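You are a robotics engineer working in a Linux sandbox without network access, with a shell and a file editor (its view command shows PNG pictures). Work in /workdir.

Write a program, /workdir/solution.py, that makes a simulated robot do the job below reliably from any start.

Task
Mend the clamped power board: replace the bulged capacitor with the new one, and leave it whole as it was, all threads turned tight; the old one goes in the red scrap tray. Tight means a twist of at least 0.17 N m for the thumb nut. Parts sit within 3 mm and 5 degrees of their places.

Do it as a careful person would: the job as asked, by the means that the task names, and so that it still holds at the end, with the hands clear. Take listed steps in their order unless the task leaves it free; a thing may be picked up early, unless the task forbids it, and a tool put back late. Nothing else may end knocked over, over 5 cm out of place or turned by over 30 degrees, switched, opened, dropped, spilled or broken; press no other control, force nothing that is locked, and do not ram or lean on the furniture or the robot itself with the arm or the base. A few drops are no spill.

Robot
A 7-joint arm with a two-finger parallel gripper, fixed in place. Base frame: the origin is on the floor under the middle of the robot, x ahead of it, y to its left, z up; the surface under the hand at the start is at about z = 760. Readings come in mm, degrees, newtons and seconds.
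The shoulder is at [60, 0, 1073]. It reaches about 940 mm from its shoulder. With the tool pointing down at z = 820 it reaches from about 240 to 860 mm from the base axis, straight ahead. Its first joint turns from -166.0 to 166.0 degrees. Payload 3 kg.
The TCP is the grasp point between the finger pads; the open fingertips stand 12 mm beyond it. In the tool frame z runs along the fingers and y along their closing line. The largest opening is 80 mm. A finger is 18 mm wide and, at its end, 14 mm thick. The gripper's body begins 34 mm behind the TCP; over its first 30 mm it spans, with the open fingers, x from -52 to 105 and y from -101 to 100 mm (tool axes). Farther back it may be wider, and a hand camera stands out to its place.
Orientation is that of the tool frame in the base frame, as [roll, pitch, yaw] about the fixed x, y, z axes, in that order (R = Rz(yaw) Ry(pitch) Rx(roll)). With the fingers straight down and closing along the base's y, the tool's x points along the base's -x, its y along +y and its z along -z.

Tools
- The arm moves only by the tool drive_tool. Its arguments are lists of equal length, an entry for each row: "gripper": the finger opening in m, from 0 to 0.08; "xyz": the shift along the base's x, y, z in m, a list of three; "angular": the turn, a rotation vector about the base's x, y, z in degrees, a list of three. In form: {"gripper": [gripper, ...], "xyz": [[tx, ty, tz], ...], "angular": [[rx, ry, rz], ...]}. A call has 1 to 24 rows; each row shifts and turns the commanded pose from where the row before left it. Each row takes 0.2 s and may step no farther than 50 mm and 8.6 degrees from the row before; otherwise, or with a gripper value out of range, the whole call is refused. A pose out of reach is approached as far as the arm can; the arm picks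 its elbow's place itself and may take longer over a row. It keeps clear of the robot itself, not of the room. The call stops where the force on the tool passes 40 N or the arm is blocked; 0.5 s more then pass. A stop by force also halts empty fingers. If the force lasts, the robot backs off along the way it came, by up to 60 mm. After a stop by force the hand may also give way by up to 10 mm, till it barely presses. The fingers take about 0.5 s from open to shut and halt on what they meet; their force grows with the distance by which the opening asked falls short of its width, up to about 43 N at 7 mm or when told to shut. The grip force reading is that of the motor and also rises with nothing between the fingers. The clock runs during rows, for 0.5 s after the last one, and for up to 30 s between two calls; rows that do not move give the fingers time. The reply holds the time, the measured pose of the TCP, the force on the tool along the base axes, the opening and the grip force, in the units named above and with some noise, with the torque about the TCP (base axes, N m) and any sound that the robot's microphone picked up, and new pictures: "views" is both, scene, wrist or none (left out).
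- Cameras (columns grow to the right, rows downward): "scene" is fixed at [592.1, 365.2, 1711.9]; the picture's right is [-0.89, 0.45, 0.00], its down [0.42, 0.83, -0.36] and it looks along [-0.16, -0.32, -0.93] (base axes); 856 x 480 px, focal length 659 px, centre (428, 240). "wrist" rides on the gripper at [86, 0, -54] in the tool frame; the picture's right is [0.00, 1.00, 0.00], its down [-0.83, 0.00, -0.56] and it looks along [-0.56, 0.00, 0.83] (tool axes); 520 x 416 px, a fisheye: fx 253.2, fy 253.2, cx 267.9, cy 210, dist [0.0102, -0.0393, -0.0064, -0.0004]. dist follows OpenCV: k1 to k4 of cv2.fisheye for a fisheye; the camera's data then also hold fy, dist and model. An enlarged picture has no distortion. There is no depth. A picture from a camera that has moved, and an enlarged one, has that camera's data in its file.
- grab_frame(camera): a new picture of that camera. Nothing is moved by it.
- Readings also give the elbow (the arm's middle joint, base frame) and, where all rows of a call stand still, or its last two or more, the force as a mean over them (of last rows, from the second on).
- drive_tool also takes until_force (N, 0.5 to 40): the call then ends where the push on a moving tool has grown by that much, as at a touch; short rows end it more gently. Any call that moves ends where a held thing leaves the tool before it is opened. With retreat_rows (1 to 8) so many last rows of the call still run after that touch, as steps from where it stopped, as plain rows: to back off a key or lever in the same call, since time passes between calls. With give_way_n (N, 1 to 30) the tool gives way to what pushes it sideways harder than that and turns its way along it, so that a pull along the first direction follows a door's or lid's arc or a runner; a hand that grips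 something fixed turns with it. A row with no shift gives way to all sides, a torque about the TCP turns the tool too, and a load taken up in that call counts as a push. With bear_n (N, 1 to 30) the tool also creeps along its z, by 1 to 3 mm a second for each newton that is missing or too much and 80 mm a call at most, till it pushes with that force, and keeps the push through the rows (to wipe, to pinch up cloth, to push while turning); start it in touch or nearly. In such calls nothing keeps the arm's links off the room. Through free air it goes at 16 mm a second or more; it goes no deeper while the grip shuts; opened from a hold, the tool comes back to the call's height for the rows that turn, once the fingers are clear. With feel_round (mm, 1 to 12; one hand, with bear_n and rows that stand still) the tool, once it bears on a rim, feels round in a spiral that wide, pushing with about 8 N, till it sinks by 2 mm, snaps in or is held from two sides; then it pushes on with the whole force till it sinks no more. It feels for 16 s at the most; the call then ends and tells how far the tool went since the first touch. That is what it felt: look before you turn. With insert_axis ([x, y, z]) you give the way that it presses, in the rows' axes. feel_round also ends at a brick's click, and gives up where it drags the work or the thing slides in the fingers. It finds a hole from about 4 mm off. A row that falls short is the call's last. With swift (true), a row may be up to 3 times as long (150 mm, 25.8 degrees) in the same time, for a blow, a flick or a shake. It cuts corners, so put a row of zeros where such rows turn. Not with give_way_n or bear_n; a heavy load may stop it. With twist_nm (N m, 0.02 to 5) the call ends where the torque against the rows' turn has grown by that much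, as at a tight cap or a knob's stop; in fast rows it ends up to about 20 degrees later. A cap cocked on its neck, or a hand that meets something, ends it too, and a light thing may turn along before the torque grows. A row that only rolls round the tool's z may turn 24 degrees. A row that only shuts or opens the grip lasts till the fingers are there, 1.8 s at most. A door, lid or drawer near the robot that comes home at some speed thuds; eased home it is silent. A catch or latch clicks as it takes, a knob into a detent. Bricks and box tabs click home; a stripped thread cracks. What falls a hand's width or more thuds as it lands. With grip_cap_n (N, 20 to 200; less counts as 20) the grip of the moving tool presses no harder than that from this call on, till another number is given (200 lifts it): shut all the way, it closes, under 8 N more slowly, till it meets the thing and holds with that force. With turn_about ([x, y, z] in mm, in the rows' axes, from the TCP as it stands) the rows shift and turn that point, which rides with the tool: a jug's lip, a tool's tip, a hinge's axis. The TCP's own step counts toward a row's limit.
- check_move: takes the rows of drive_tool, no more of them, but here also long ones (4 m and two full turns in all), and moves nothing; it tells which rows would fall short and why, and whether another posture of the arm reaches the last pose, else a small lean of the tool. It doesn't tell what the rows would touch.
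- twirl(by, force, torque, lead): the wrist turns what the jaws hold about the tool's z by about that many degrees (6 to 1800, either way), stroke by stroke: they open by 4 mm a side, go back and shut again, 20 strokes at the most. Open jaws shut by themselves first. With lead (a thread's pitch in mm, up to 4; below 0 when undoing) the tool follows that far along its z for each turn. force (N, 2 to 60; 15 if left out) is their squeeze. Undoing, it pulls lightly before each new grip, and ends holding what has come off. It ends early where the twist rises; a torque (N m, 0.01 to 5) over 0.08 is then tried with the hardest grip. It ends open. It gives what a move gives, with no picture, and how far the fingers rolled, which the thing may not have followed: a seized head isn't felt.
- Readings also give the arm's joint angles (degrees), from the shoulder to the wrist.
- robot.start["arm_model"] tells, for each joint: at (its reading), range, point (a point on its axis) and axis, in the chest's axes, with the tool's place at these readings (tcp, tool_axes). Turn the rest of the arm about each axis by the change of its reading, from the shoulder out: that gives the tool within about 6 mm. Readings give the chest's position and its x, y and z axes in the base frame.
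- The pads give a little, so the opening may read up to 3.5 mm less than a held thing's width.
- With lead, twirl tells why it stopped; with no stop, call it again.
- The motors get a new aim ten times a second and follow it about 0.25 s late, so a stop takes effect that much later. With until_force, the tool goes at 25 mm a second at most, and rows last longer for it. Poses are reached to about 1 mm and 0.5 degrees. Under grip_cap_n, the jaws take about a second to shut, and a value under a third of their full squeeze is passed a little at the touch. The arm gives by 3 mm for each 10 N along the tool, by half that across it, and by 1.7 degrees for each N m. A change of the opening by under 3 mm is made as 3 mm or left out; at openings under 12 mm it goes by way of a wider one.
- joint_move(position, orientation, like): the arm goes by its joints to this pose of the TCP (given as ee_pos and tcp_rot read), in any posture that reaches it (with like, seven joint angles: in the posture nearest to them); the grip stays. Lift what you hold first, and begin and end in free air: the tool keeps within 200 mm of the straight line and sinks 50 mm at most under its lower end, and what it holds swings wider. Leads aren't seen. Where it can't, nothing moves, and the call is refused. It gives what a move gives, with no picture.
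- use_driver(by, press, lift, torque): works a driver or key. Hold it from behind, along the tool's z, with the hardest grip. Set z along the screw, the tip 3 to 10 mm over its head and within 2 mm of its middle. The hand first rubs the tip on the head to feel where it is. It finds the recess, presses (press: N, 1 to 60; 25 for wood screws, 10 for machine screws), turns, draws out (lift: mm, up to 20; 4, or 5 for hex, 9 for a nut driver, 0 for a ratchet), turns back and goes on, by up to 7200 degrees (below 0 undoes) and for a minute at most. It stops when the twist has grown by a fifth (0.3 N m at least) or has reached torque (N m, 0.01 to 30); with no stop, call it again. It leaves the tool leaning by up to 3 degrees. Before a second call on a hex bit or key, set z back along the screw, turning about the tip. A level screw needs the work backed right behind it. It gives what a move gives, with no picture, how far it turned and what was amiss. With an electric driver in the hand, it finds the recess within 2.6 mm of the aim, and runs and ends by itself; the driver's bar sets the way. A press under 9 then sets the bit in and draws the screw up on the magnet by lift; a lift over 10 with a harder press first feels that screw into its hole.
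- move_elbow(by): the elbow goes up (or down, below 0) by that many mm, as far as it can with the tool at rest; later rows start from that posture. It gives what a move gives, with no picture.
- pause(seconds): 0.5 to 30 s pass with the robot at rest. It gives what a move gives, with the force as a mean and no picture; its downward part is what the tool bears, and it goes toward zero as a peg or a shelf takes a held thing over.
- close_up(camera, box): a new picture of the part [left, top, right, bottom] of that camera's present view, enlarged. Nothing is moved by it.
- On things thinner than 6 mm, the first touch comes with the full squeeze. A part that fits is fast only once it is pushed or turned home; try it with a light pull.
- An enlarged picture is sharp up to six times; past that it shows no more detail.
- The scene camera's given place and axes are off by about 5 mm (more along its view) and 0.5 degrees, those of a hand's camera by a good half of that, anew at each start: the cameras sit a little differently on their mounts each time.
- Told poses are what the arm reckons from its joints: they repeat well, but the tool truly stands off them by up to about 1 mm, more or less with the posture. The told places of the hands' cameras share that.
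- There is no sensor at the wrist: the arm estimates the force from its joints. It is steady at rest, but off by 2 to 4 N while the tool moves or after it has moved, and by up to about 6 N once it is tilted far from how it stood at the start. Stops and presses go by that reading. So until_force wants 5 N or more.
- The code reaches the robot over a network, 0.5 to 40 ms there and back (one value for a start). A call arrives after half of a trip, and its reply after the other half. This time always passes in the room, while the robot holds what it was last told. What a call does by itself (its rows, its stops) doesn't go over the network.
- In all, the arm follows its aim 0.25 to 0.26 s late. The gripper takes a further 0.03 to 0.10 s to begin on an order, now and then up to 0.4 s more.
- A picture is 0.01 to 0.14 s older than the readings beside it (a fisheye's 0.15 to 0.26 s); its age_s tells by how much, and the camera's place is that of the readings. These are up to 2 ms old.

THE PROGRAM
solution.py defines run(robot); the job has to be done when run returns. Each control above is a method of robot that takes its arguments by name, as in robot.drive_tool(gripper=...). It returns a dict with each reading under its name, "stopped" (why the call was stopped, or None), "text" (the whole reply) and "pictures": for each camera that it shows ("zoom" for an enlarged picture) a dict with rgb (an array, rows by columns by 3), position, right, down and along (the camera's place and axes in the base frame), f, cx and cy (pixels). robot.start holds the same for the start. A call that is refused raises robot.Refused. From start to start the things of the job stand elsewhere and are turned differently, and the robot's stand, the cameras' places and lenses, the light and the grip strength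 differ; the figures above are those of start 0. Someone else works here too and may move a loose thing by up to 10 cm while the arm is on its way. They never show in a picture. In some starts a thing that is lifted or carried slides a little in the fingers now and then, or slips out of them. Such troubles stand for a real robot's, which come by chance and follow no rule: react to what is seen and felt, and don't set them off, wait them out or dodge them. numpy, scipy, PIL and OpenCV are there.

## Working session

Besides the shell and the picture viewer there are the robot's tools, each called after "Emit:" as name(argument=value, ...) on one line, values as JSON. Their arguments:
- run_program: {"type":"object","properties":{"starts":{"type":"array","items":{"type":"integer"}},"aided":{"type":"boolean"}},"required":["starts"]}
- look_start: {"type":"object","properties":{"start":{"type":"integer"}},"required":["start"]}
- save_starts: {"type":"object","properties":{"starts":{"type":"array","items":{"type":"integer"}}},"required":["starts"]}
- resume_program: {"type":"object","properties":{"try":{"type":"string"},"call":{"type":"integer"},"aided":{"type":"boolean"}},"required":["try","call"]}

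Start 0 reads:
time: 0.0
ee_pos: [395.9, 159.3, 1032.2]
tcp_rot: [-179.9, 0.0, 180.0]
wrist_force: [0.0, 0.0, 0.0]
torque: [0.0, 0.0, 0.0]
width: 79.9
gripper_force: 0.0
joint angles: [23.7, -28.6, 1.7, 153.3, 0.9, 55.4, 24.6]
elbow: [-12.9, -28.9, 1390.1]
chest position: [-0.0, 0.0, 1072.9]
chest axes: [[1.0, 0.0, 0.0], [0.0, 1.0, 0.0], [0.0, 0.0, 1.0]]
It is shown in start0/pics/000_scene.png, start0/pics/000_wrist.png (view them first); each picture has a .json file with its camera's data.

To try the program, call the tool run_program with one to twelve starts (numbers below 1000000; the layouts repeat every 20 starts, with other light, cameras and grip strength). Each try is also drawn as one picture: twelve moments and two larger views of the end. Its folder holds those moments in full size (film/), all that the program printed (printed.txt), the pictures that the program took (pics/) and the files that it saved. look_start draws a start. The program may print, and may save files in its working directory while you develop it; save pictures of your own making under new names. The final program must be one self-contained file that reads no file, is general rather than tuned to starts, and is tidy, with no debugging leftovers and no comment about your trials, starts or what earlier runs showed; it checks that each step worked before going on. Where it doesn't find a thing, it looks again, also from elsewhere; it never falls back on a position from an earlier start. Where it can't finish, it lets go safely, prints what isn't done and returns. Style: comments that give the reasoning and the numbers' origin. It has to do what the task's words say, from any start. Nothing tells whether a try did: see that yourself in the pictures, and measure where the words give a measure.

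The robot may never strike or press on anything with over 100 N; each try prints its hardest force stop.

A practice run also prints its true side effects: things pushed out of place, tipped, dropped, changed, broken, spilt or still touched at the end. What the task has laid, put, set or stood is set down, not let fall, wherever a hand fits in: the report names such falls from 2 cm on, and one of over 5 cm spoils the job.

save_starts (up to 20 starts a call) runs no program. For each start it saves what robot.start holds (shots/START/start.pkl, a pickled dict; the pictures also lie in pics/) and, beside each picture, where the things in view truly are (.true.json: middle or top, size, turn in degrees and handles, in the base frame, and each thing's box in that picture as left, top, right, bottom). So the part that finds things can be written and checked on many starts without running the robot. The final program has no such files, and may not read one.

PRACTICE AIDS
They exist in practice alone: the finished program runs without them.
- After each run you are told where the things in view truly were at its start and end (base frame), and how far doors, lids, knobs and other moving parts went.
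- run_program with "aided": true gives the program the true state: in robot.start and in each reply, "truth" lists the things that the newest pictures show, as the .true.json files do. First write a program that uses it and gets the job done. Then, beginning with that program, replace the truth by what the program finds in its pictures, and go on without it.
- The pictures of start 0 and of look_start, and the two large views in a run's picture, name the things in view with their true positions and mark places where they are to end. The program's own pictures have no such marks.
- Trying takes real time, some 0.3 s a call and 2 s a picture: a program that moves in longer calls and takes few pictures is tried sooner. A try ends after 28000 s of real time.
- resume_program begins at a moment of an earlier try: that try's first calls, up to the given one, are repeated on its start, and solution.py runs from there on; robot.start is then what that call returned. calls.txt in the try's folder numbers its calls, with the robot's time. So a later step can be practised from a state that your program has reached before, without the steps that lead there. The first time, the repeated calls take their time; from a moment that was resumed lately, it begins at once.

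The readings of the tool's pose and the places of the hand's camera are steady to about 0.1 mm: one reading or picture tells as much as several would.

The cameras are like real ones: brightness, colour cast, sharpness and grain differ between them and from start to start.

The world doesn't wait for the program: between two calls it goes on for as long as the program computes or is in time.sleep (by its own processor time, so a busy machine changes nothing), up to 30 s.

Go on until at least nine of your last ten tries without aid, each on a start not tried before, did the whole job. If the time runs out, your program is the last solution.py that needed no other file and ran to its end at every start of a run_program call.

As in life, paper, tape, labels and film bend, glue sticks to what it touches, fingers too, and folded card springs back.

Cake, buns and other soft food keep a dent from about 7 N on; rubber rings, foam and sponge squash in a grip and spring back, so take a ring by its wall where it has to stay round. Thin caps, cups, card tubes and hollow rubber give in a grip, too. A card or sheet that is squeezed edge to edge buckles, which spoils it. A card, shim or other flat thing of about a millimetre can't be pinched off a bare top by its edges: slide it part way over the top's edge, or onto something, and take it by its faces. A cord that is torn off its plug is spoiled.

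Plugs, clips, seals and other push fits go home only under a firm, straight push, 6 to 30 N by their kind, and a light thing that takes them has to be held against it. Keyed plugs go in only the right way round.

```bash
cd /workdir; ls -laR . | head -50; cat start0/pics/*.json; nproc; free -g; python3 -c "import cv2, numpy, scipy, sys; print(cv2.__version__, numpy.__version__, scipy.__version__, sys.version)"
```

```text
.:
total 16
drwxr-xr-x  4 agent agent 4096 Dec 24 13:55 .
drwxr-xr-x 22 root  root  4096 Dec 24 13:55 ..
drwxr-xr-x  2 agent agent 4096 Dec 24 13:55 pics
drwxr-xr-x  3 agent agent 4096 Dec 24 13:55 start0

./pics:
total 8
drwxr-xr-x 2 agent agent 4096 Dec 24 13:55 .
drwxr-xr-x 4 agent agent 4096 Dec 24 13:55 ..

./start0:
total 12
drwxr-xr-x 3 agent agent 4096 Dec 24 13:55 .
drwxr-xr-x 4 agent agent 4096 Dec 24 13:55 ..
drwxr-xr-x 2 agent agent 4096 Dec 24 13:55 pics

./start0/pics:
total 880
drwxr-xr-x 2 agent agent   4096 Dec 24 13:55 .
drwxr-xr-x 3 agent agent   4096 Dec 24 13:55 ..
-rw-r--r-- 1 agent agent    196 Jan  1  1970 000_scene.json
-rw-r--r-- 1 agent agent 591012 Jan  1  1970 000_scene.png
-rw-r--r-- 1 agent agent    271 Jan  1  1970 000_wrist.json
-rw-r--r-- 1 agent agent 286795 Jan  1  1970 000_wrist.png
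{"position": [592.1, 365.2, 1711.9], "right": [-0.8926, 0.4509, 0.0], "down": [0.4211, 0.8335, -0.3577], "along": [-0.1613, -0.3193, -0.9338], "f": 659.4, "cx": 428.0, "cy": 240.0, "age_s": 0.101}{"position": [309.0, 158.2, 1086.7], "right": [-0.0002, 1.0, -0.0029], "down": [0.8264, 0.0018, 0.563], "along": [0.563, -0.0023, -0.8264], "f": 253.2, "cx": 267.9, "cy": 210.0, "fy": 253.2, "dist": [0.0102, -0.0393, -0.0064, -0.0004], "model": "fisheye", "age_s": 0.163}2
               total        used        free      shared  buff/cache   available
Mem:               3           0           3           0           0           3
Swap:              0           0           0
4.12.0 2.3.5 1.16.1 3.13.15 (main, Aug  5 2026, 12:25:43) [GCC 15.3.0]
```

View /workdir/start0/pics/000_scene.png

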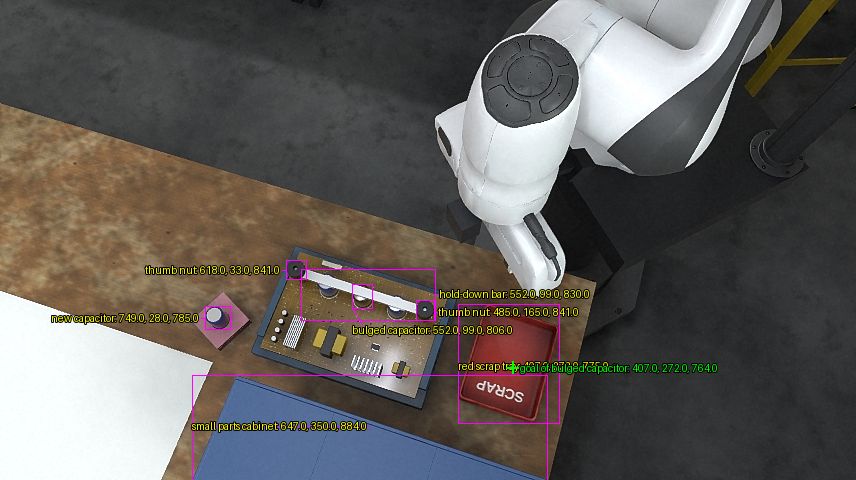

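View /workdir/start0/pics/000_wrist.png

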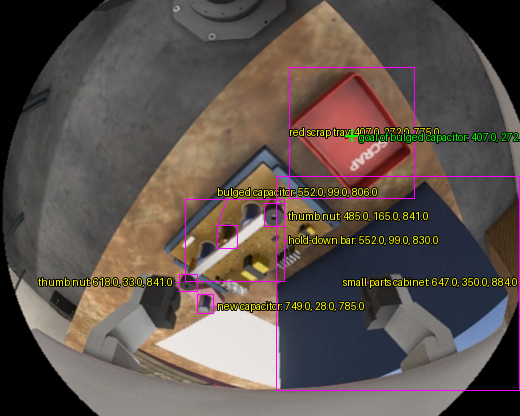

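Emit:
save_starts(starts=[0,1,2,3,4,5,6,7,8,9,10,11,12,13,14,15,16,17,18,19])

```text
shots/0: start.pkl, pics/000_scene.true.json, pics/000_wrist.true.json
shots/1: start.pkl, pics/000_scene.true.json, pics/000_wrist.true.json
shots/2: start.pkl, pics/000_scene.true.json, pics/000_wrist.true.json
shots/3: start.pkl, pics/000_scene.true.json, pics/000_wrist.true.json
shots/4: start.pkl, pics/000_scene.true.json, pics/000_wrist.true.json
shots/5: start.pkl, pics/000_scene.true.json, pics/000_wrist.true.json
shots/6: start.pkl, pics/000_scene.true.json, pics/000_wrist.true.json
shots/7: start.pkl, pics/000_scene.true.json, pics/000_wrist.true.json
shots/8: start.pkl, pics/000_scene.true.json, pics/000_wrist.true.json
shots/9: start.pkl, pics/000_scene.true.json, pics/000_wrist.true.json
shots/10: start.pkl, pics/000_scene.true.json, pics/000_wrist.true.json
shots/11: start.pkl, pics/000_scene.true.json, pics/000_wrist.true.json
shots/12: start.pkl, pics/000_scene.true.json, pics/000_wrist.true.json
shots/13: start.pkl, pics/000_scene.true.json, pics/000_wrist.true.json
shots/14: start.pkl, pics/000_scene.true.json, pics/000_wrist.true.json
shots/15: start.pkl, pics/000_scene.true.json, pics/000_wrist.true.json
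shots/16: start.pkl, pics/000_scene.true.json, pics/000_wrist.true.json
shots/17: start.pkl, pics/000_scene.true.json, pics/000_wrist.true.json
shots/18: start.pkl, pics/000_scene.true.json, pics/000_wrist.true.json
shots/19: start.pkl, pics/000_scene.true.json, pics/000_wrist.true.json
```

```bash
cd /workdir; ls shots/0 shots/0/pics; cat shots/0/pics/000_scene.true.json; echo; cat shots/0/pics/000_wrist.true.json; python3 -c "
import pickle
s=pickle.load(open('shots/0/start.pkl','rb'))
for k,v in s.items():
    if k=='pictures':
        for c,p in v.items(): print(c,{a:(b if a!='rgb' else b.shape) for a,b in p.items()})
    else: print(k,v)
"
```

```text
shots/0:
pics
start.pkl

shots/0/pics:
000_scene.json
000_scene.png
000_scene.true.json
000_wrist.json
000_wrist.png
000_wrist.true.json
{"time_s": 0.0, "things": [{"name": "hold-down bar", "centre": [552.0, 99.0, 830.0], "size": [212.0, 13.0, 8.0], "yaw": -45.0, "tilt": 0, "foot_top_z": [826.0, 834.0], "box": [301, 269, 435, 320]}, {"name": "new capacitor", "centre": [749.0, 28.0, 785.0], "size": [25.0, 25.0, 41.0], "yaw": -72.0, "tilt": 0, "foot_top_z": [765.0, 806.0], "box": [205, 306, 230, 329]}, {"name": "thumb nut", "centre": [485.0, 165.0, 841.0], "size": [24.0, 24.0, 14.0], "yaw": -45.0, "tilt": 0, "foot_top_z": [834.0, 848.0], "box": [416, 300, 434, 320]}, {"name": "thumb nut", "centre": [618.0, 33.0, 841.0], "size": [24.0, 24.0, 14.0], "yaw": -45.0, "tilt": 0, "foot_top_z": [834.0, 848.0], "box": [286, 260, 306, 279]}, {"name": "bulged capacitor", "centre": [552.0, 99.0, 806.0], "size": [25.0, 25.0, 41.0], "yaw": -45.0, "tilt": 0, "foot_top_z": [785.0, 826.0], "box": [352, 284, 372, 308]}, {"name": "scrap", "top": [407.0, 272.0, 764.0], "size": [104.0, 134.0], "yaw": -45.0}, {"name": "red scrap tray", "centre":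 [407.0, 272.0, 775.0], "size": [110.0, 140.0, 30.0], "yaw": -45.0, "tilt": 0, "foot_top_z": [760.0, 790.0], "box": [458, 304, 559, 423]}, {"name": "small parts cabinet", "centre": [647.0, 350.0, 884.0], "size": [340.0, 150.0, 248.0], "yaw": 135.0, "tilt": 0, "foot_top_z": [760.0, 1008.0], "box": [192, 375, 547, 480]}]}
{"time_s": 0.0, "things": [{"name": "hold-down bar", "centre": [552.0, 99.0, 830.0], "size": [212.0, 13.0, 8.0], "yaw": -45.0, "tilt": 0, "foot_top_z": [826.0, 834.0], "box": [185, 199, 284, 281]}, {"name": "new capacitor", "centre": [749.0, 28.0, 785.0], "size": [25.0, 25.0, 41.0], "yaw": -72.0, "tilt": 0, "foot_top_z": [765.0, 806.0], "box": [197, 294, 213, 313]}, {"name": "thumb nut", "centre": [485.0, 165.0, 841.0], "size": [24.0, 24.0, 14.0], "yaw": -45.0, "tilt": 0, "foot_top_z": [834.0, 848.0], "box": [264, 203, 284, 226]}, {"name": "thumb nut", "centre": [618.0, 33.0, 841.0], "size": [24.0, 24.0, 14.0], "yaw": -45.0, "tilt": 0, "foot_top_z": [834.0, 848.0], "box": [179, 274, 197, 291]}, {"name": "bulged capacitor", "centre": [552.0, 99.0, 806.0], "size": [25.0, 25.0, 41.0], "yaw": -45.0, "tilt": 0, "foot_top_z": [785.0, 826.0], "box": [217, 225, 237, 248]}, {"name": "scrap", "top": [407.0, 272.0, 764.0], "size": [104.0, 134.0], "yaw": -45.0}, {"name": "red scrap tray", "centre": [407.0, 272.0, 775.0], "size": [110.0, 140.0, 30.0], "yaw": -45.0, "tilt": 0, "foot_top_z": [760.0, 790.0], "box": [289, 67, 414, 198]}, {"name": "small parts cabinet", "centre": [647.0, 350.0, 884.0], "size": [340.0, 150.0, 248.0], "yaw": 135.0, "tilt": 0, "foot_top_z": [760.0, 1008.0], "box": [276, 176, 519, 390]}]}stopped None
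text time: 0.0
ee_pos: [395.9, 159.3, 1032.2]
tcp_rot: [-179.9, 0.0, 180.0]
wrist_force: [0.0, 0.0, 0.0]
torque: [0.0, 0.0, 0.0]
width: 79.9
gripper_force: 0.0
joint angles: [23.7, -28.6, 1.7, 153.3, 0.9, 55.4, 24.6]
elbow: [-12.9, -28.9, 1390.1]
chest position: [-0.0, 0.0, 1072.9]
chest axes: [[1.0, 0.0, 0.0], [0.0, 1.0, 0.0], [0.0, 0.0, 1.0]]
time 0.0
ee_pos [395.9, 159.3, 1032.2]
tcp_rot [-179.9, 0.0, 180.0]
wrist_force [0.0, 0.0, 0.0]
torque [0.0, 0.0, 0.0]
width 79.9
gripper_force 0.0
joint angles [23.7, -28.6, 1.7, 153.3, 0.9, 55.4, 24.6]
elbow [-12.9, -28.9, 1390.1]
chest position [-0.0, 0.0, 1072.9]
chest axes [[1.0, 0.0, 0.0], [0.0, 1.0, 0.0], [0.0, 0.0, 1.0]]
scene {'position': array([ 592.1,  365.2, 1711.9]), 'right': array([-0.8926,  0.4509,  0.    ]), 'down': array([ 0.4211,  0.8335, -0.3577]), 'along': array([-0.1613, -0.3193, -0.9338]), 'f': 659.4, 'cx': 428.0, 'cy': 240.0, 'age_s': 0.101, 'rgb': (480, 856, 3)}
wrist {'position': array([ 309. ,  158.2, 1086.7]), 'right': array([-2.0e-04,  1.0e+00, -2.9e-03]), 'down': array([0.8264, 0.0018, 0.563 ]), 'along': array([ 0.563 , -0.0023, -0.8264]), 'f': 253.2, 'cx': 267.9, 'cy': 210.0, 'fy': 253.2, 'dist': array([ 0.0102, -0.0393, -0.0064, -0.0004]), 'model': 'fisheye', 'age_s': 0.163, 'rgb': (416, 520, 3)}
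arm_model {'at': [23.68, -28.6, 1.68, 153.26, 0.93, 55.39, 24.63], 'range': [[-164.0, 164.0], [-99.0, 99.0], [-164.0, 164.0], [6.0, 174.0], [-164.0, 164.0], [-33.0, 179.0], [-209.0, 119.0]], 'point': [[60.0, 0.0, 0.0], [60.0, 0.0, 0.0], [-78.5, -60.8, 277.4], [-13.2, -29.5, 316.9], [316.0, 122.8, 166.3], [316.0, 122.8, 166.3], [396.0, 159.4, 59.2]], 'axis': [[0.0, 0.0, 1.0], [-0.4016, 0.9158, 0.0], [-0.4384, -0.1923, 0.878], [-0.425, 0.9051, -0.014], [0.7478, 0.3423, -0.5689], [-0.4167, 0.9091, -0.0007], [-0.0007, -0.0011, -1.0]], 'slides': [False, False, False, False, False, False, False], 'tcp': [395.9, 159.2, -40.8], 'tool_axes': [[-1.0, 0.0, 0.0007], [0.0, 1.0, -0.0011], [-0.0007, -0.0011, -1.0]]}
```

```bash
cd /workdir; mkdir -p dev; cat > dev/mont.py <<'E'
import pickle, numpy as np, cv2
for part in range(4):
    ims=[]
    for i in range(part*6,min(20,part*6+6)):
        s=pickle.load(open(f'shots/{i}/start.pkl','rb'))
        im=s['pictures']['scene']['rgb'][:,:,::-1].copy()
        cv2.putText(im,str(i),(10,30),0,1,(0,255,255),2)
        ims.append(im)
    while len(ims)<6: ims.append(np.zeros_like(ims[0]))
    cv2.imwrite(f'dev/m{part}.png',np.vstack([np.hstack(ims[j:j+2]) for j in (0,2,4)]))
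E
python3 dev/mont.py
```

```text
(no output)
```

View /workdir/dev/m0.png

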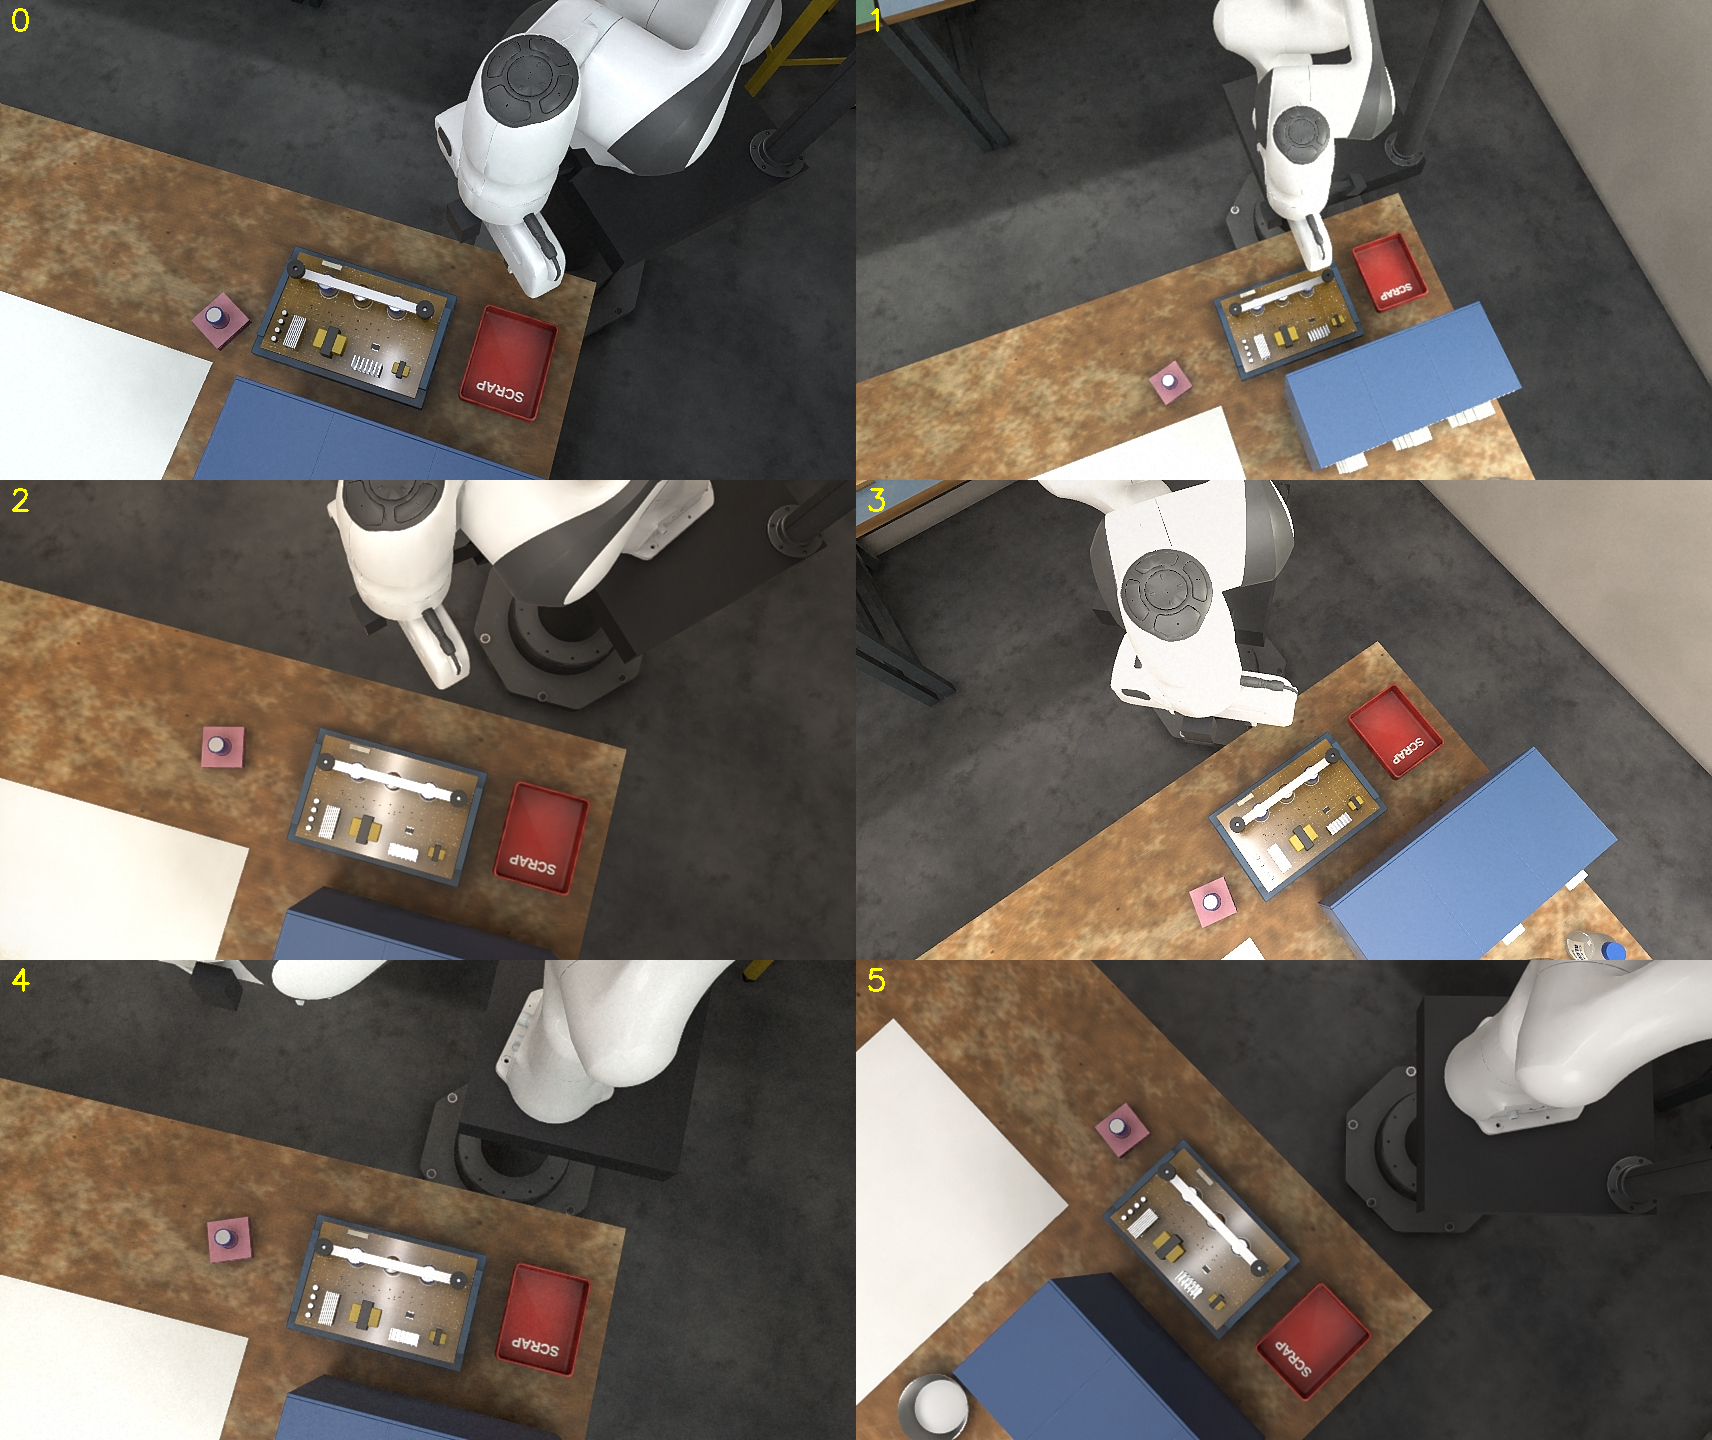

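```bash
cd /workdir; cat > dev/tab.py <<'E'
import pickle, json, numpy as np
for i in range(20):
    s=pickle.load(open(f'shots/{i}/start.pkl','rb'))
    t={}
    for c in ('scene','wrist'):
        for th in json.load(open(f'shots/{i}/pics/000_{c}.true.json'))['things']:
            t[(th['name'],tuple(th.get('centre',th.get('top'))))]=th
    bar=[v for k,v in t.items() if k[0]=='hold-down bar'][0]
    a=np.radians(bar['yaw']); R=np.array([[np.cos(a),np.sin(a)],[-np.sin(a),np.cos(a)]])
    print(i,'ee',s['ee_pos'],s['tcp_rot'],'chest',s['chest position'],'bar',bar['centre'],bar['yaw'],bar['size'])
    o=''
    for k,v in t.items():
        if k[0] in('hold-down bar','scrap'): continue
        p=R@(np.array(k[1][:2])-bar['centre'][:2])
        o+=f" {k[0][:9]}({p[0]:.0f},{p[1]:.0f},{k[1][2]:.0f};{(v['yaw']-bar['yaw']+180)%360-180:.0f})"
    print('   ',o)
E
python3 dev/tab.py
```

```text
0 ee [395.9, 159.3, 1032.2] [-179.9, 0.0, 180.0] chest [-0.0, 0.0, 1072.9] bar [552.0, 99.0, 830.0] -45.0 [212.0, 13.0, 8.0]
     new capac(190,89,785;-27) thumb nut(-94,-1,841;0) thumb nut(93,-0,841;0) bulged ca(0,0,806;0) red scrap(-225,20,775;0) small par(-110,245,884;-180)
1 ee [182.9, 368.4, 1079.8] [180.0, 0.0, -180.0] chest [0.0, -0.1, 1072.9] bar [220.0, 410.0, 830.0] 0.0 [212.0, 13.0, 8.0]Traceback (most recent call last):
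  File "/workdir/dev/tab.py", line 15, in <module>
    o+=f" {k[0][:9]}({p[0]:.0f},{p[1]:.0f},{k[1][2]:.0f};{(v['yaw']-bar['yaw']+180)%360-180:.0f})"
                                                           ~^^^^^^^
KeyError: 'yaw'
```

View /workdir/dev/m1.png

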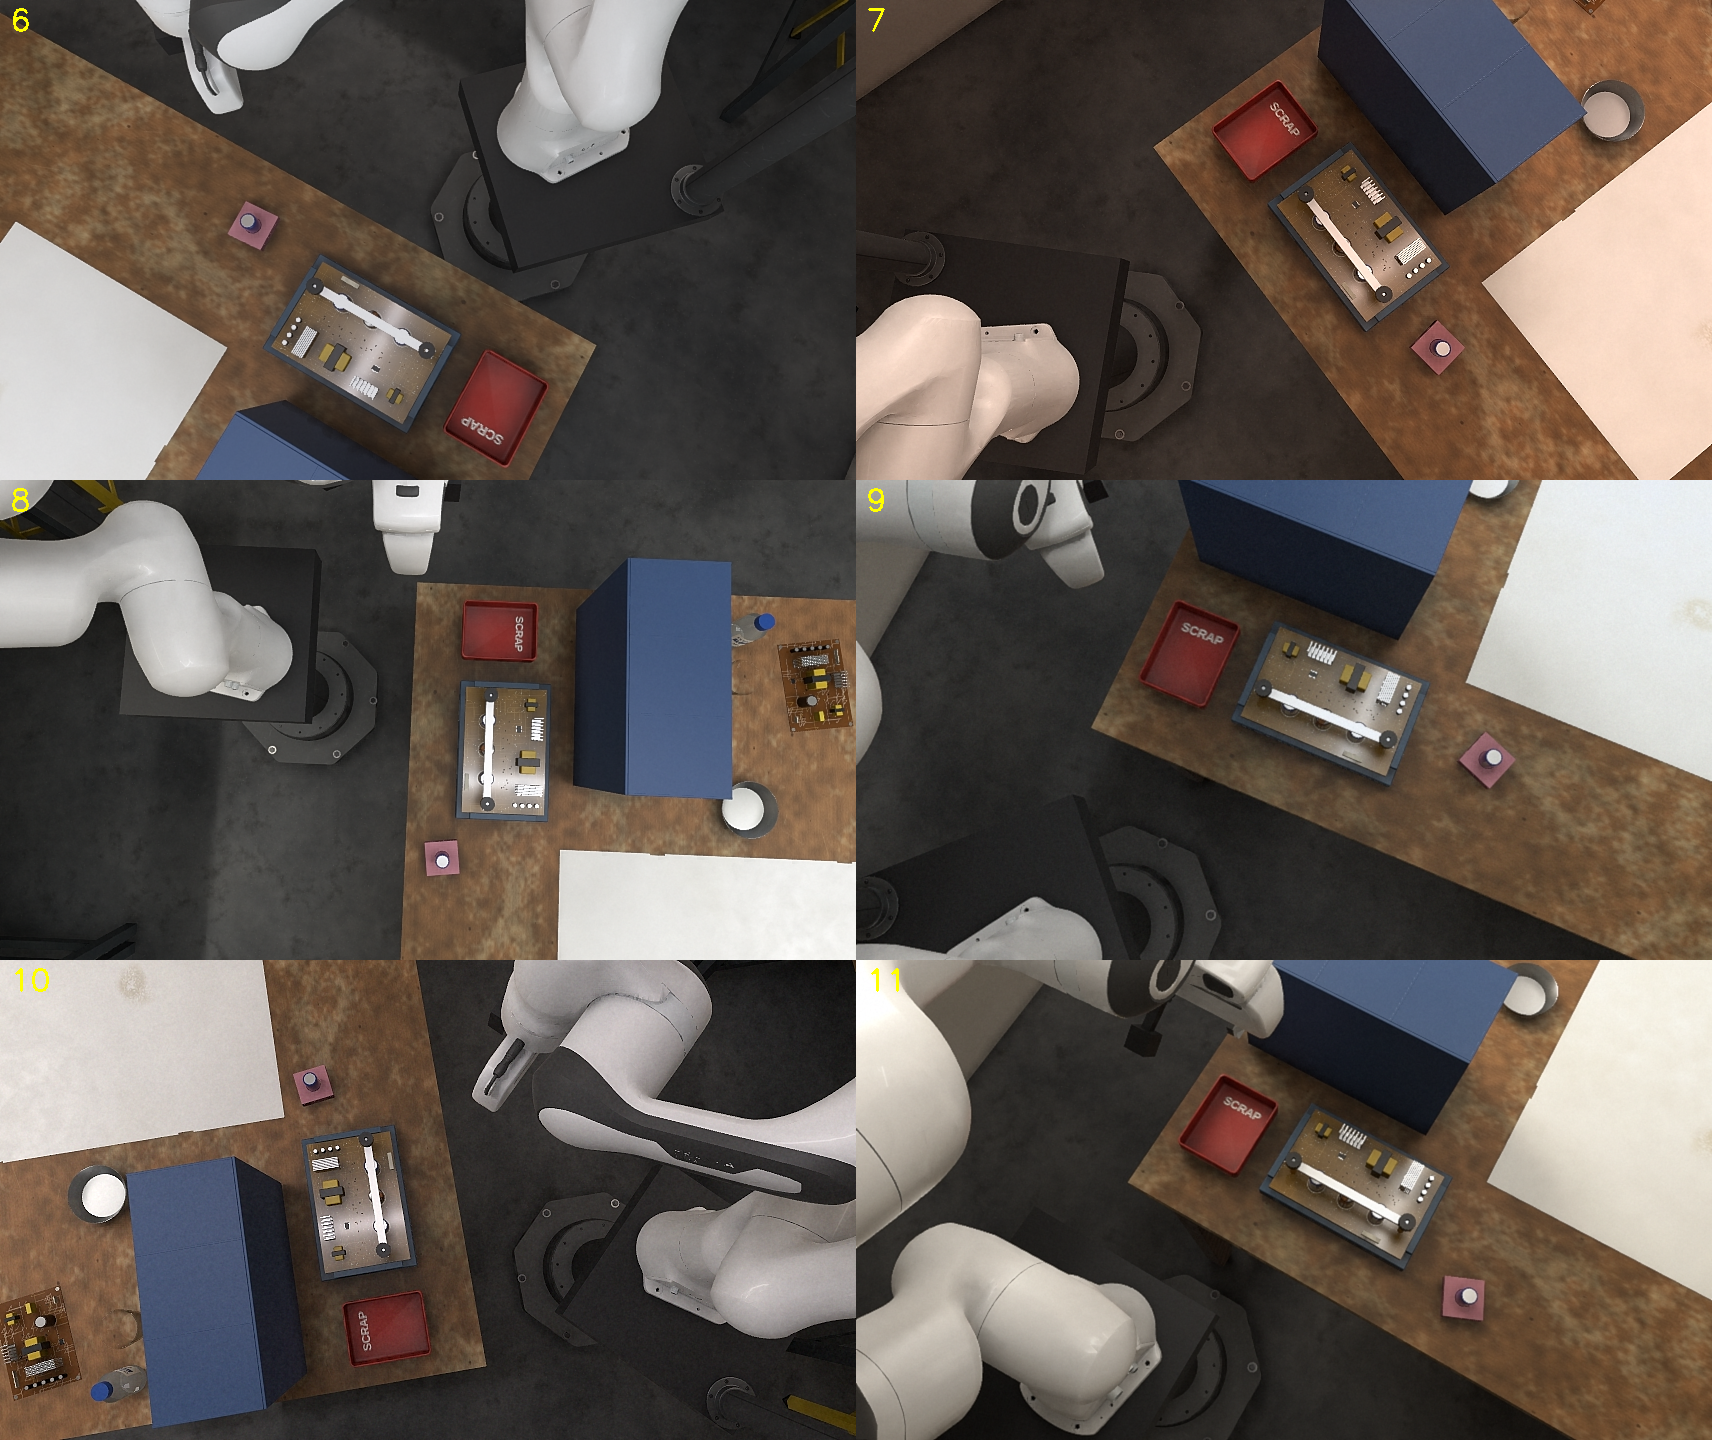

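View /workdir/dev/m2.png

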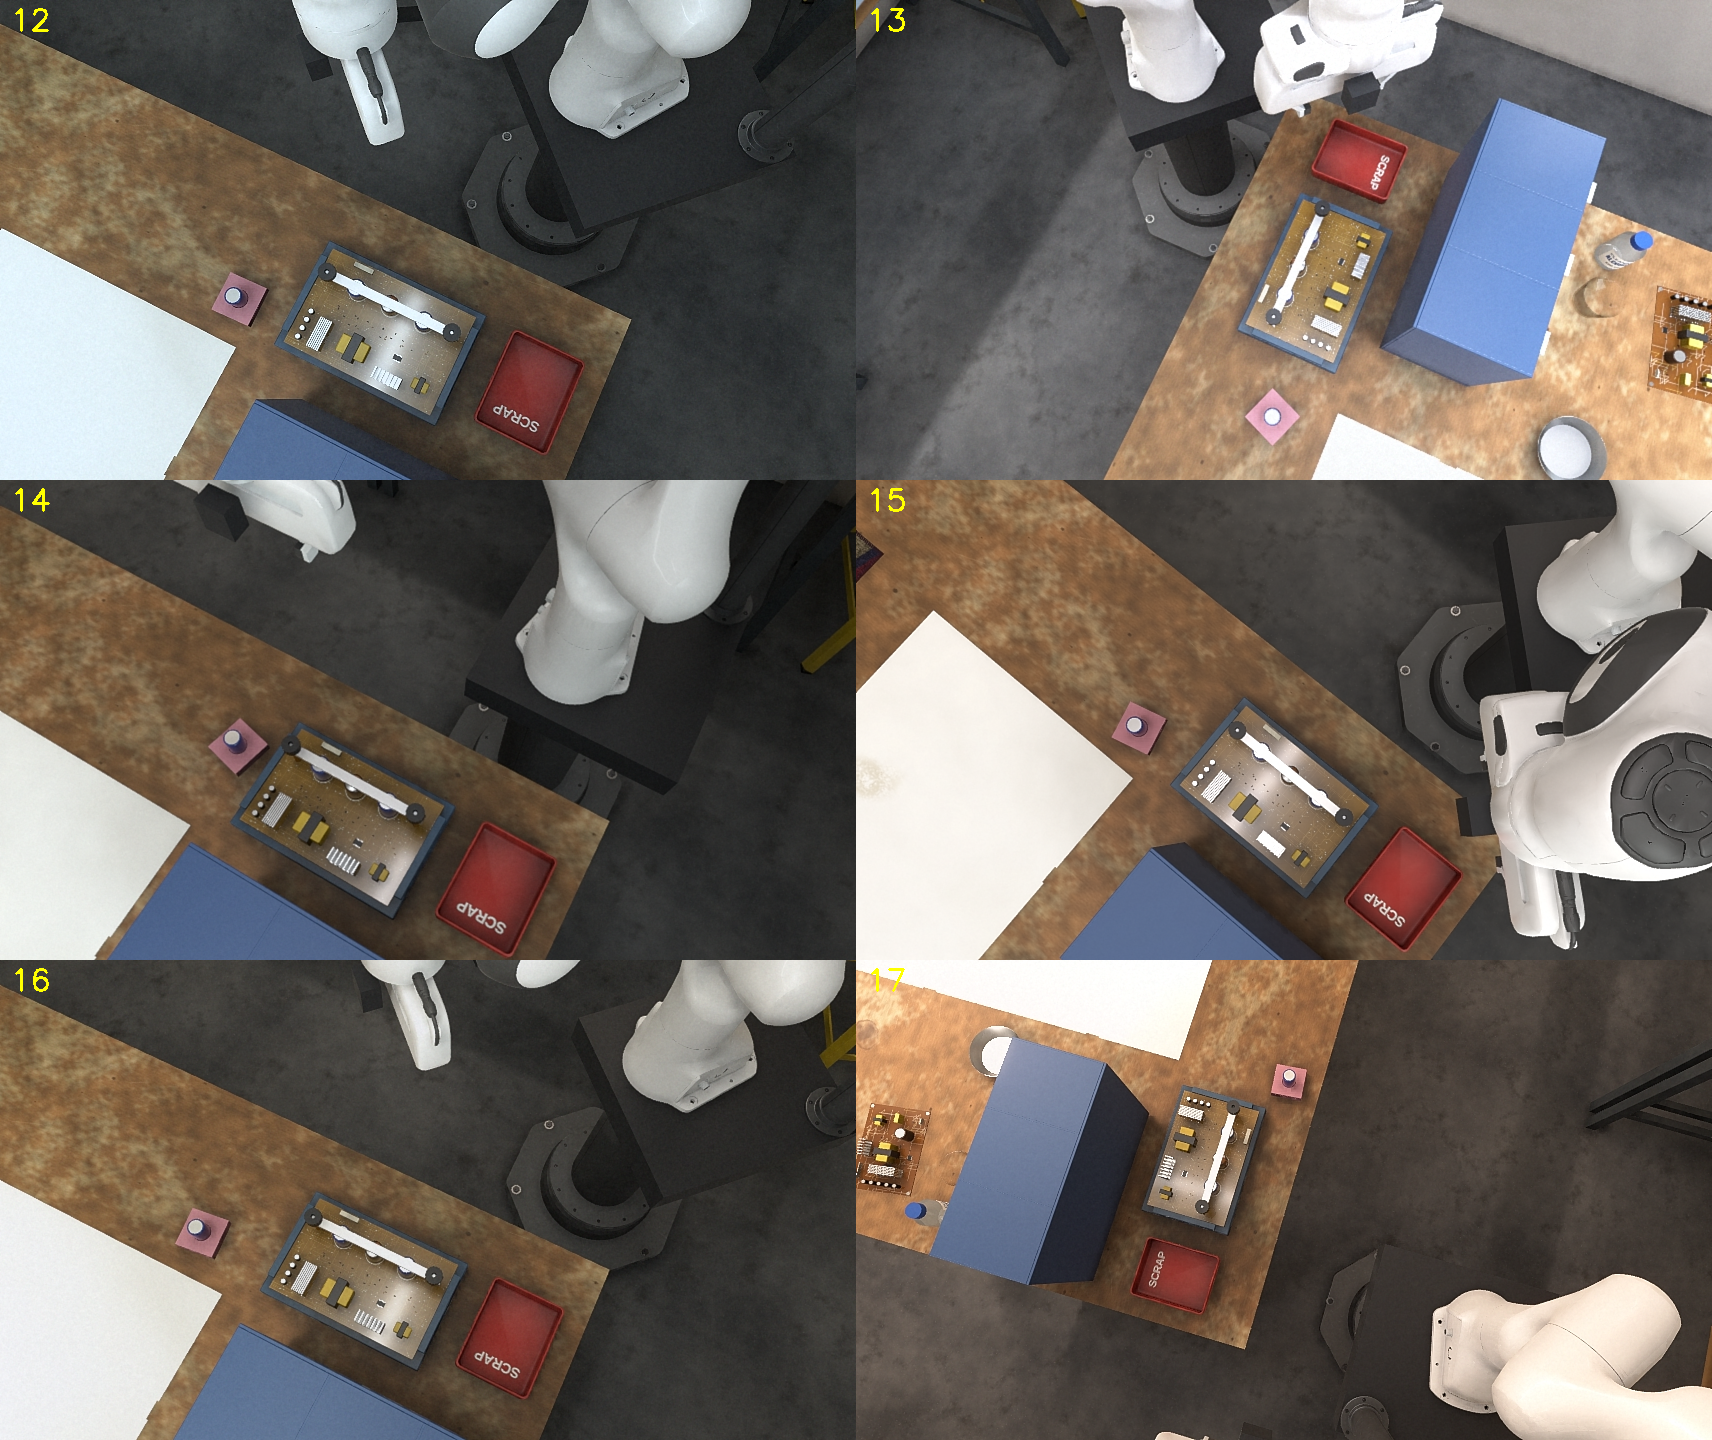

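```bash
cd /workdir; sed -i "s/v\['yaw'\]-bar/v.get('yaw',0)-bar/" dev/tab.py; python3 dev/tab.py; cat shots/1/pics/000_scene.true.json
```

```text
0 ee [395.9, 159.3, 1032.2] [-179.9, 0.0, 180.0] chest [-0.0, 0.0, 1072.9] bar [552.0, 99.0, 830.0] -45.0 [212.0, 13.0, 8.0]
     new capac(190,89,785;-27) thumb nut(-94,-1,841;0) thumb nut(93,-0,841;0) bulged ca(0,0,806;0) red scrap(-225,20,775;0) small par(-110,245,884;-180)
1 ee [182.9, 368.4, 1079.8] [180.0, 0.0, -180.0] chest [0.0, -0.1, 1072.9] bar [220.0, 410.0, 830.0] 0.0 [212.0, 13.0, 8.0]
     new capac(256,74,785;16) thumb nut(-94,0,841;0) thumb nut(94,0,841;0) bulged ca(0,0,806;0) small dra(2,252,967;0) small dra(-110,252,967;0) small dra(2,252,911;0) small dra(-110,252,911;0) small dra(-222,252,967;0) red scrap(-225,20,775;0) small par(-110,245,884;-180) small dra(2,252,855;0) small dra(-110,252,855;0) small dra(-222,252,911;0)
2 ee [479.8, 71.5, 1055.7] [180.0, 0.0, -180.0] chest [-0.0, -0.1, 1073.1] bar [587.0, 205.0, 830.0] -45.0 [212.0, 13.0, 8.0]
     new capac(258,16,785;15) thumb nut(-95,0,841;0) thumb nut(93,-0,841;0) bulged ca(0,0,806;0) capacitor(258,16,768;15) red scrap(-225,20,775;0)
3 ee [436.1, 211.5, 1056.1] [-179.9, -0.1, -180.0] chest [-0.0, 0.2, 1073.2] bar [481.0, 311.0, 830.0] -45.0 [212.0, 13.0, 8.0]
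     new capac(196,69,785;-12) thumb nut(-95,0,841;0) thumb nut(93,-0,841;0) bulged ca(0,0,806;0) capacitor(196,69,768;-12) small dra(-110,252,967;45) red scrap(-225,20,775;0) small par(-110,245,884;-180) small dra(-222,252,967;45)
4 ee [193.8, -351.6, 1136.3] [180.0, 0.0, -180.0] chest [0.1, -0.1, 1073.1] bar [410.0, -170.0, 830.0] -90.0 [212.0, 13.0, 8.0]
     new capac(244,18,785;22) thumb nut(-94,0,841;0) thumb nut(94,-0,841;0) bulged ca(0,0,806;0) capacitor(244,18,768;22)
5 ee [372.2, -119.2, 1076.8] [180.0, 0.0, -180.0] chest [-0.0, 0.2, 1073.2] bar [481.0, 240.0, 830.0] -45.0 [212.0, 13.0, 8.0]
     new capac(204,8,785;-5) thumb nut(-95,0,841;0) thumb nut(93,-0,841;0) bulged ca(0,0,806;0)
6 ee [490.3, -104.4, 1041.4] [-180.0, 0.0, -180.0] chest [0.1, -0.2, 1073.0] bar [410.0, 240.0, 830.0] -45.0 [212.0, 13.0, 8.0]
     new capac(246,-35,785;4) thumb nut(-94,1,841;0) thumb nut(94,1,841;0) bulged ca(0,0,806;0) capacitor(246,-35,768;4)
7 ee [465.9, -135.5, 1032.8] [-180.0, 0.0, -180.0] chest [-0.1, 0.1, 1073.2] bar [516.0, 276.0, 830.0] -45.0 [212.0, 13.0, 8.0]
     new capac(215,25,785;7) thumb nut(-93,0,841;0) thumb nut(95,-0,841;0) bulged ca(0,0,806;0) capacitor(215,25,768;7)
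8 ee [375.1, 111.7, 1124.7] [180.0, -0.1, 180.0] chest [-0.0, 0.1, 1073.0] bar [510.0, -170.0, 830.0] -90.0 [212.0, 13.0, 8.0]
     new capac(201,-72,785;7) thumb nut(-94,0,841;0) thumb nut(94,-0,841;0) bulged ca(0,0,806;0) red scrap(-225,20,775;0)
9 ee [340.7, 444.8, 1059.4] [179.9, 0.1, 180.0] chest [0.0, 0.1, 1073.0] bar [552.0, 170.0, 830.0] -45.0 [212.0, 13.0, 8.0]
     new capac(247,43,785;-22) thumb nut(-94,-1,841;0) thumb nut(94,-1,841;0) bulged ca(0,0,806;0) red scrap(-225,20,775;0) small par(-110,245,884;-180)
10 ee [467.4, -5.8, 1074.9] [180.0, -0.1, 180.0] chest [-0.1, 0.1, 1073.1] bar [552.0, 240.0, 830.0] -45.0 [212.0, 13.0, 8.0]
     new capac(228,85,785;8) thumb nut(-95,0,841;0) thumb nut(93,-0,841;0) bulged ca(0,0,806;0)
11 ee [444.0, 19.5, 1082.7] [-179.9, 0.1, -180.0] chest [0.0, 0.0, 1073.0] bar [410.0, -220.0, 830.0] -90.0 [212.0, 13.0, 8.0]
     new capac(225,-41,785;23) thumb nut(-94,0,841;0) thumb nut(94,-0,841;0) bulged ca(0,0,806;0) red scrap(-225,20,775;0) small par(-110,245,884;-180)
12 ee [426.3, 34.8, 1080.6] [-180.0, 0.0, 180.0] chest [0.0, 0.0, 1072.9] bar [481.0, 240.0, 830.0] -45.0 [212.0, 13.0, 8.0]
     new capac(206,84,785;2) thumb nut(-95,0,841;0) thumb nut(93,-0,841;0) bulged ca(0,0,806;0) capacitor(206,84,768;2)
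13 ee [398.5, 153.9, 1093.8] [-179.9, 0.1, 179.9] chest [0.1, -0.1, 1072.9] bar [516.0, 64.0, 830.0] -45.0 [212.0, 13.0, 8.0]
     new capac(226,57,785;-21) thumb nut(-93,0,841;0) thumb nut(95,-0,841;0) bulged ca(0,0,806;0) small dra(-110,252,967;45) small dra(-221,252,967;45) small dra(2,252,967;45) red scrap(-225,20,775;0) small par(-110,245,884;-180)
14 ee [297.0, -302.6, 1131.9] [-180.0, 0.0, 179.9] chest [-0.0, -0.0, 1073.0] bar [410.0, -170.0, 830.0] -90.0 [212.0, 13.0, 8.0]
     new capac(186,22,785;-13) thumb nut(-94,0,841;0) thumb nut(94,-0,841;0) bulged ca(0,0,806;0) capacitor(186,22,768;-13)
15 ee [366.6, 317.7, 1126.6] [180.0, 0.0, 180.0] chest [0.1, 0.1, 1073.0] bar [552.0, 240.0, 830.0] -45.0 [212.0, 13.0, 8.0]
     new capac(219,85,785;13) thumb nut(-95,0,841;0) thumb nut(93,-0,841;0) bulged ca(0,0,806;0) red scrap(-226,21,775;0) small par(-110,245,884;-180)
16 ee [505.0, -19.9, 1078.6] [180.0, 0.0, 180.0] chest [-0.0, 0.0, 1073.1] bar [622.0, 170.0, 830.0] -45.0 [212.0, 13.0, 8.0]
     new capac(251,81,785;7) thumb nut(-93,0,841;0) thumb nut(95,-0,841;0) bulged ca(0,0,806;0)
17 ee [-158.4, 372.9, 1114.3] [-179.9, -0.2, 180.0] chest [-0.0, -0.0, 1073.0] bar [220.0, 560.0, 830.0] 0.0 [212.0, 13.0, 8.0]
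     new capac(194,-77,785;5) thumb nut(-94,0,841;0) thumb nut(94,0,841;0) bulged ca(0,0,806;0) red scrap(-225,20,775;0)
18 ee [406.2, 111.5, 1127.5] [180.0, 0.0, -180.0] chest [0.1, 0.1, 1073.1] bar [410.0, 240.0, 830.0] -45.0 [212.0, 13.0, 8.0]
     new capac(176,-70,785;-14) thumb nut(-94,1,841;0) thumb nut(94,1,841;0) bulged ca(0,0,806;0) capacitor(176,-70,768;-14)
19 ee [398.6, 98.7, 1080.3] [-180.0, 0.0, 180.0] chest [-0.1, -0.0, 1072.9] bar [460.0, -270.0, 830.0] -90.0 [212.0, 13.0, 8.0]
     new capac(203,36,785;-1) thumb nut(-94,0,841;0) thumb nut(94,-0,841;0) bulged ca(0,0,806;0) red scrap(-225,20,775;0)
{"time_s": 0.0, "things": [{"name": "hold-down bar", "centre": [220.0, 410.0, 830.0], "size": [212.0, 13.0, 8.0], "yaw": 0.0, "tilt": 0, "foot_top_z": [826.0, 834.0], "box": [374, 276, 469, 316]}, {"name": "new capacitor", "centre": [476.0, 484.0, 785.0], "size": [25.0, 25.0, 41.0], "yaw": 16.0, "tilt": 0, "foot_top_z": [765.0, 806.0], "box": [305, 374, 321, 390]}, {"name": "thumb nut", "centre": [126.0, 410.0, 841.0], "size": [24.0, 24.0, 14.0], "yaw": 0.0, "tilt": 0, "foot_top_z": [834.0, 848.0], "box": [465, 269, 479, 283]}, {"name": "thumb nut", "centre": [314.0, 410.0, 841.0], "size": [24.0, 24.0, 14.0], "yaw": 0.0, "tilt": 0, "foot_top_z": [834.0, 848.0], "box": [373, 302, 386, 317]}, {"name": "bulged capacitor", "centre": [220.0, 410.0, 806.0], "size": [25.0, 25.0, 41.0], "yaw": 0.0, "tilt": 0, "foot_top_z": [785.0, 826.0], "box": [420, 288, 432, 305]}, {"name": "scrap", "top": [-5.0, 430.0, 764.0], "size": [104.0, 134.0], "yaw": 0.0}, {"name": "small drawer marked RESISTORS", "centre": [222.0, 662.0, 967.0], "handles": [[222.0, 743.0, 963.0]], "moves": "slides", "axis": [0.0, 1.0, 0.0], "now": 0.0, "shut_open": [0.0, 110.0], "box": [468, 444, 526, 473]},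 {"name": "small drawer marked FEET", "centre": [110.0, 662.0, 967.0], "handles": [[110.0, 743.0, 963.0]], "moves": "slides", "axis": [0.0, 1.0, 0.0], "now": 0.0, "shut_open": [0.0, 110.0], "box": [540, 417, 593, 446]}, {"name": "small drawer marked FUSES", "centre": [222.0, 662.0, 911.0], "handles": [[222.0, 743.0, 907.0]], "moves": "slides", "axis": [0.0, 1.0, 0.0], "now": 0.0, "shut_open": [0.0, 110.0], "box": [485, 460, 492, 473]}, {"name": "small drawer marked LENSES", "centre": [110.0, 662.0, 911.0], "handles": [[110.0, 743.0, 907.0]], "moves": "slides", "axis": [0.0, 1.0, 0.0], "now": 0.0, "shut_open": [0.0, 110.0], "box": [547, 434, 558, 448]}, {"name": "small drawer marked SALVAGE", "centre": [-2.0, 662.0, 967.0], "handles": [[-2.0, 743.0, 963.0]], "moves": "slides", "axis": [0.0, 1.0, 0.0], "now": 0.0, "shut_open": [0.0, 110.0], "box": [604, 391, 657, 420]}, {"name": "red scrap tray", "centre": [-5.0, 430.0, 775.0], "size": [110.0, 140.0, 30.0], "yaw": 0.0, "tilt": 0, "foot_top_z": [760.0, 790.0], "box": [495, 232, 572, 313]}, {"name": "small parts cabinet", "centre": [110.0, 655.0, 884.0], "size": [340.0, 150.0, 248.0], "yaw": 180.0, "tilt": 0, "foot_top_z": [760.0, 1008.0], "box": [428, 301, 666, 471]}, {"name": "small drawer marked CAPS 400V", "centre": [222.0, 662.0, 855.0], "handles": [[222.0, 743.0, 851.0]], "moves": "slides", "axis": [0.0, 1.0, 0.0], "now": 0.0, "shut_open": [0.0, 110.0], "box": [482, 461, 489, 473]}, {"name": "small drawer marked SPACERS", "centre": [110.0, 662.0, 855.0], "handles": [[110.0, 743.0, 851.0]], "moves": "slides", "axis": [0.0, 1.0, 0.0], "now": 0.0, "shut_open": [0.0, 110.0], "box": [541, 436, 551, 449]}, {"name": "small drawer marked CELLS", "centre": [-2.0, 662.0, 911.0], "handles": [[-2.0, 743.0, 907.0]], "moves": "slides",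 "axis": [0.0, 1.0, 0.0], "now": 0.0, "shut_open": [0.0, 110.0], "box": [607, 408, 621, 423]}]}
```

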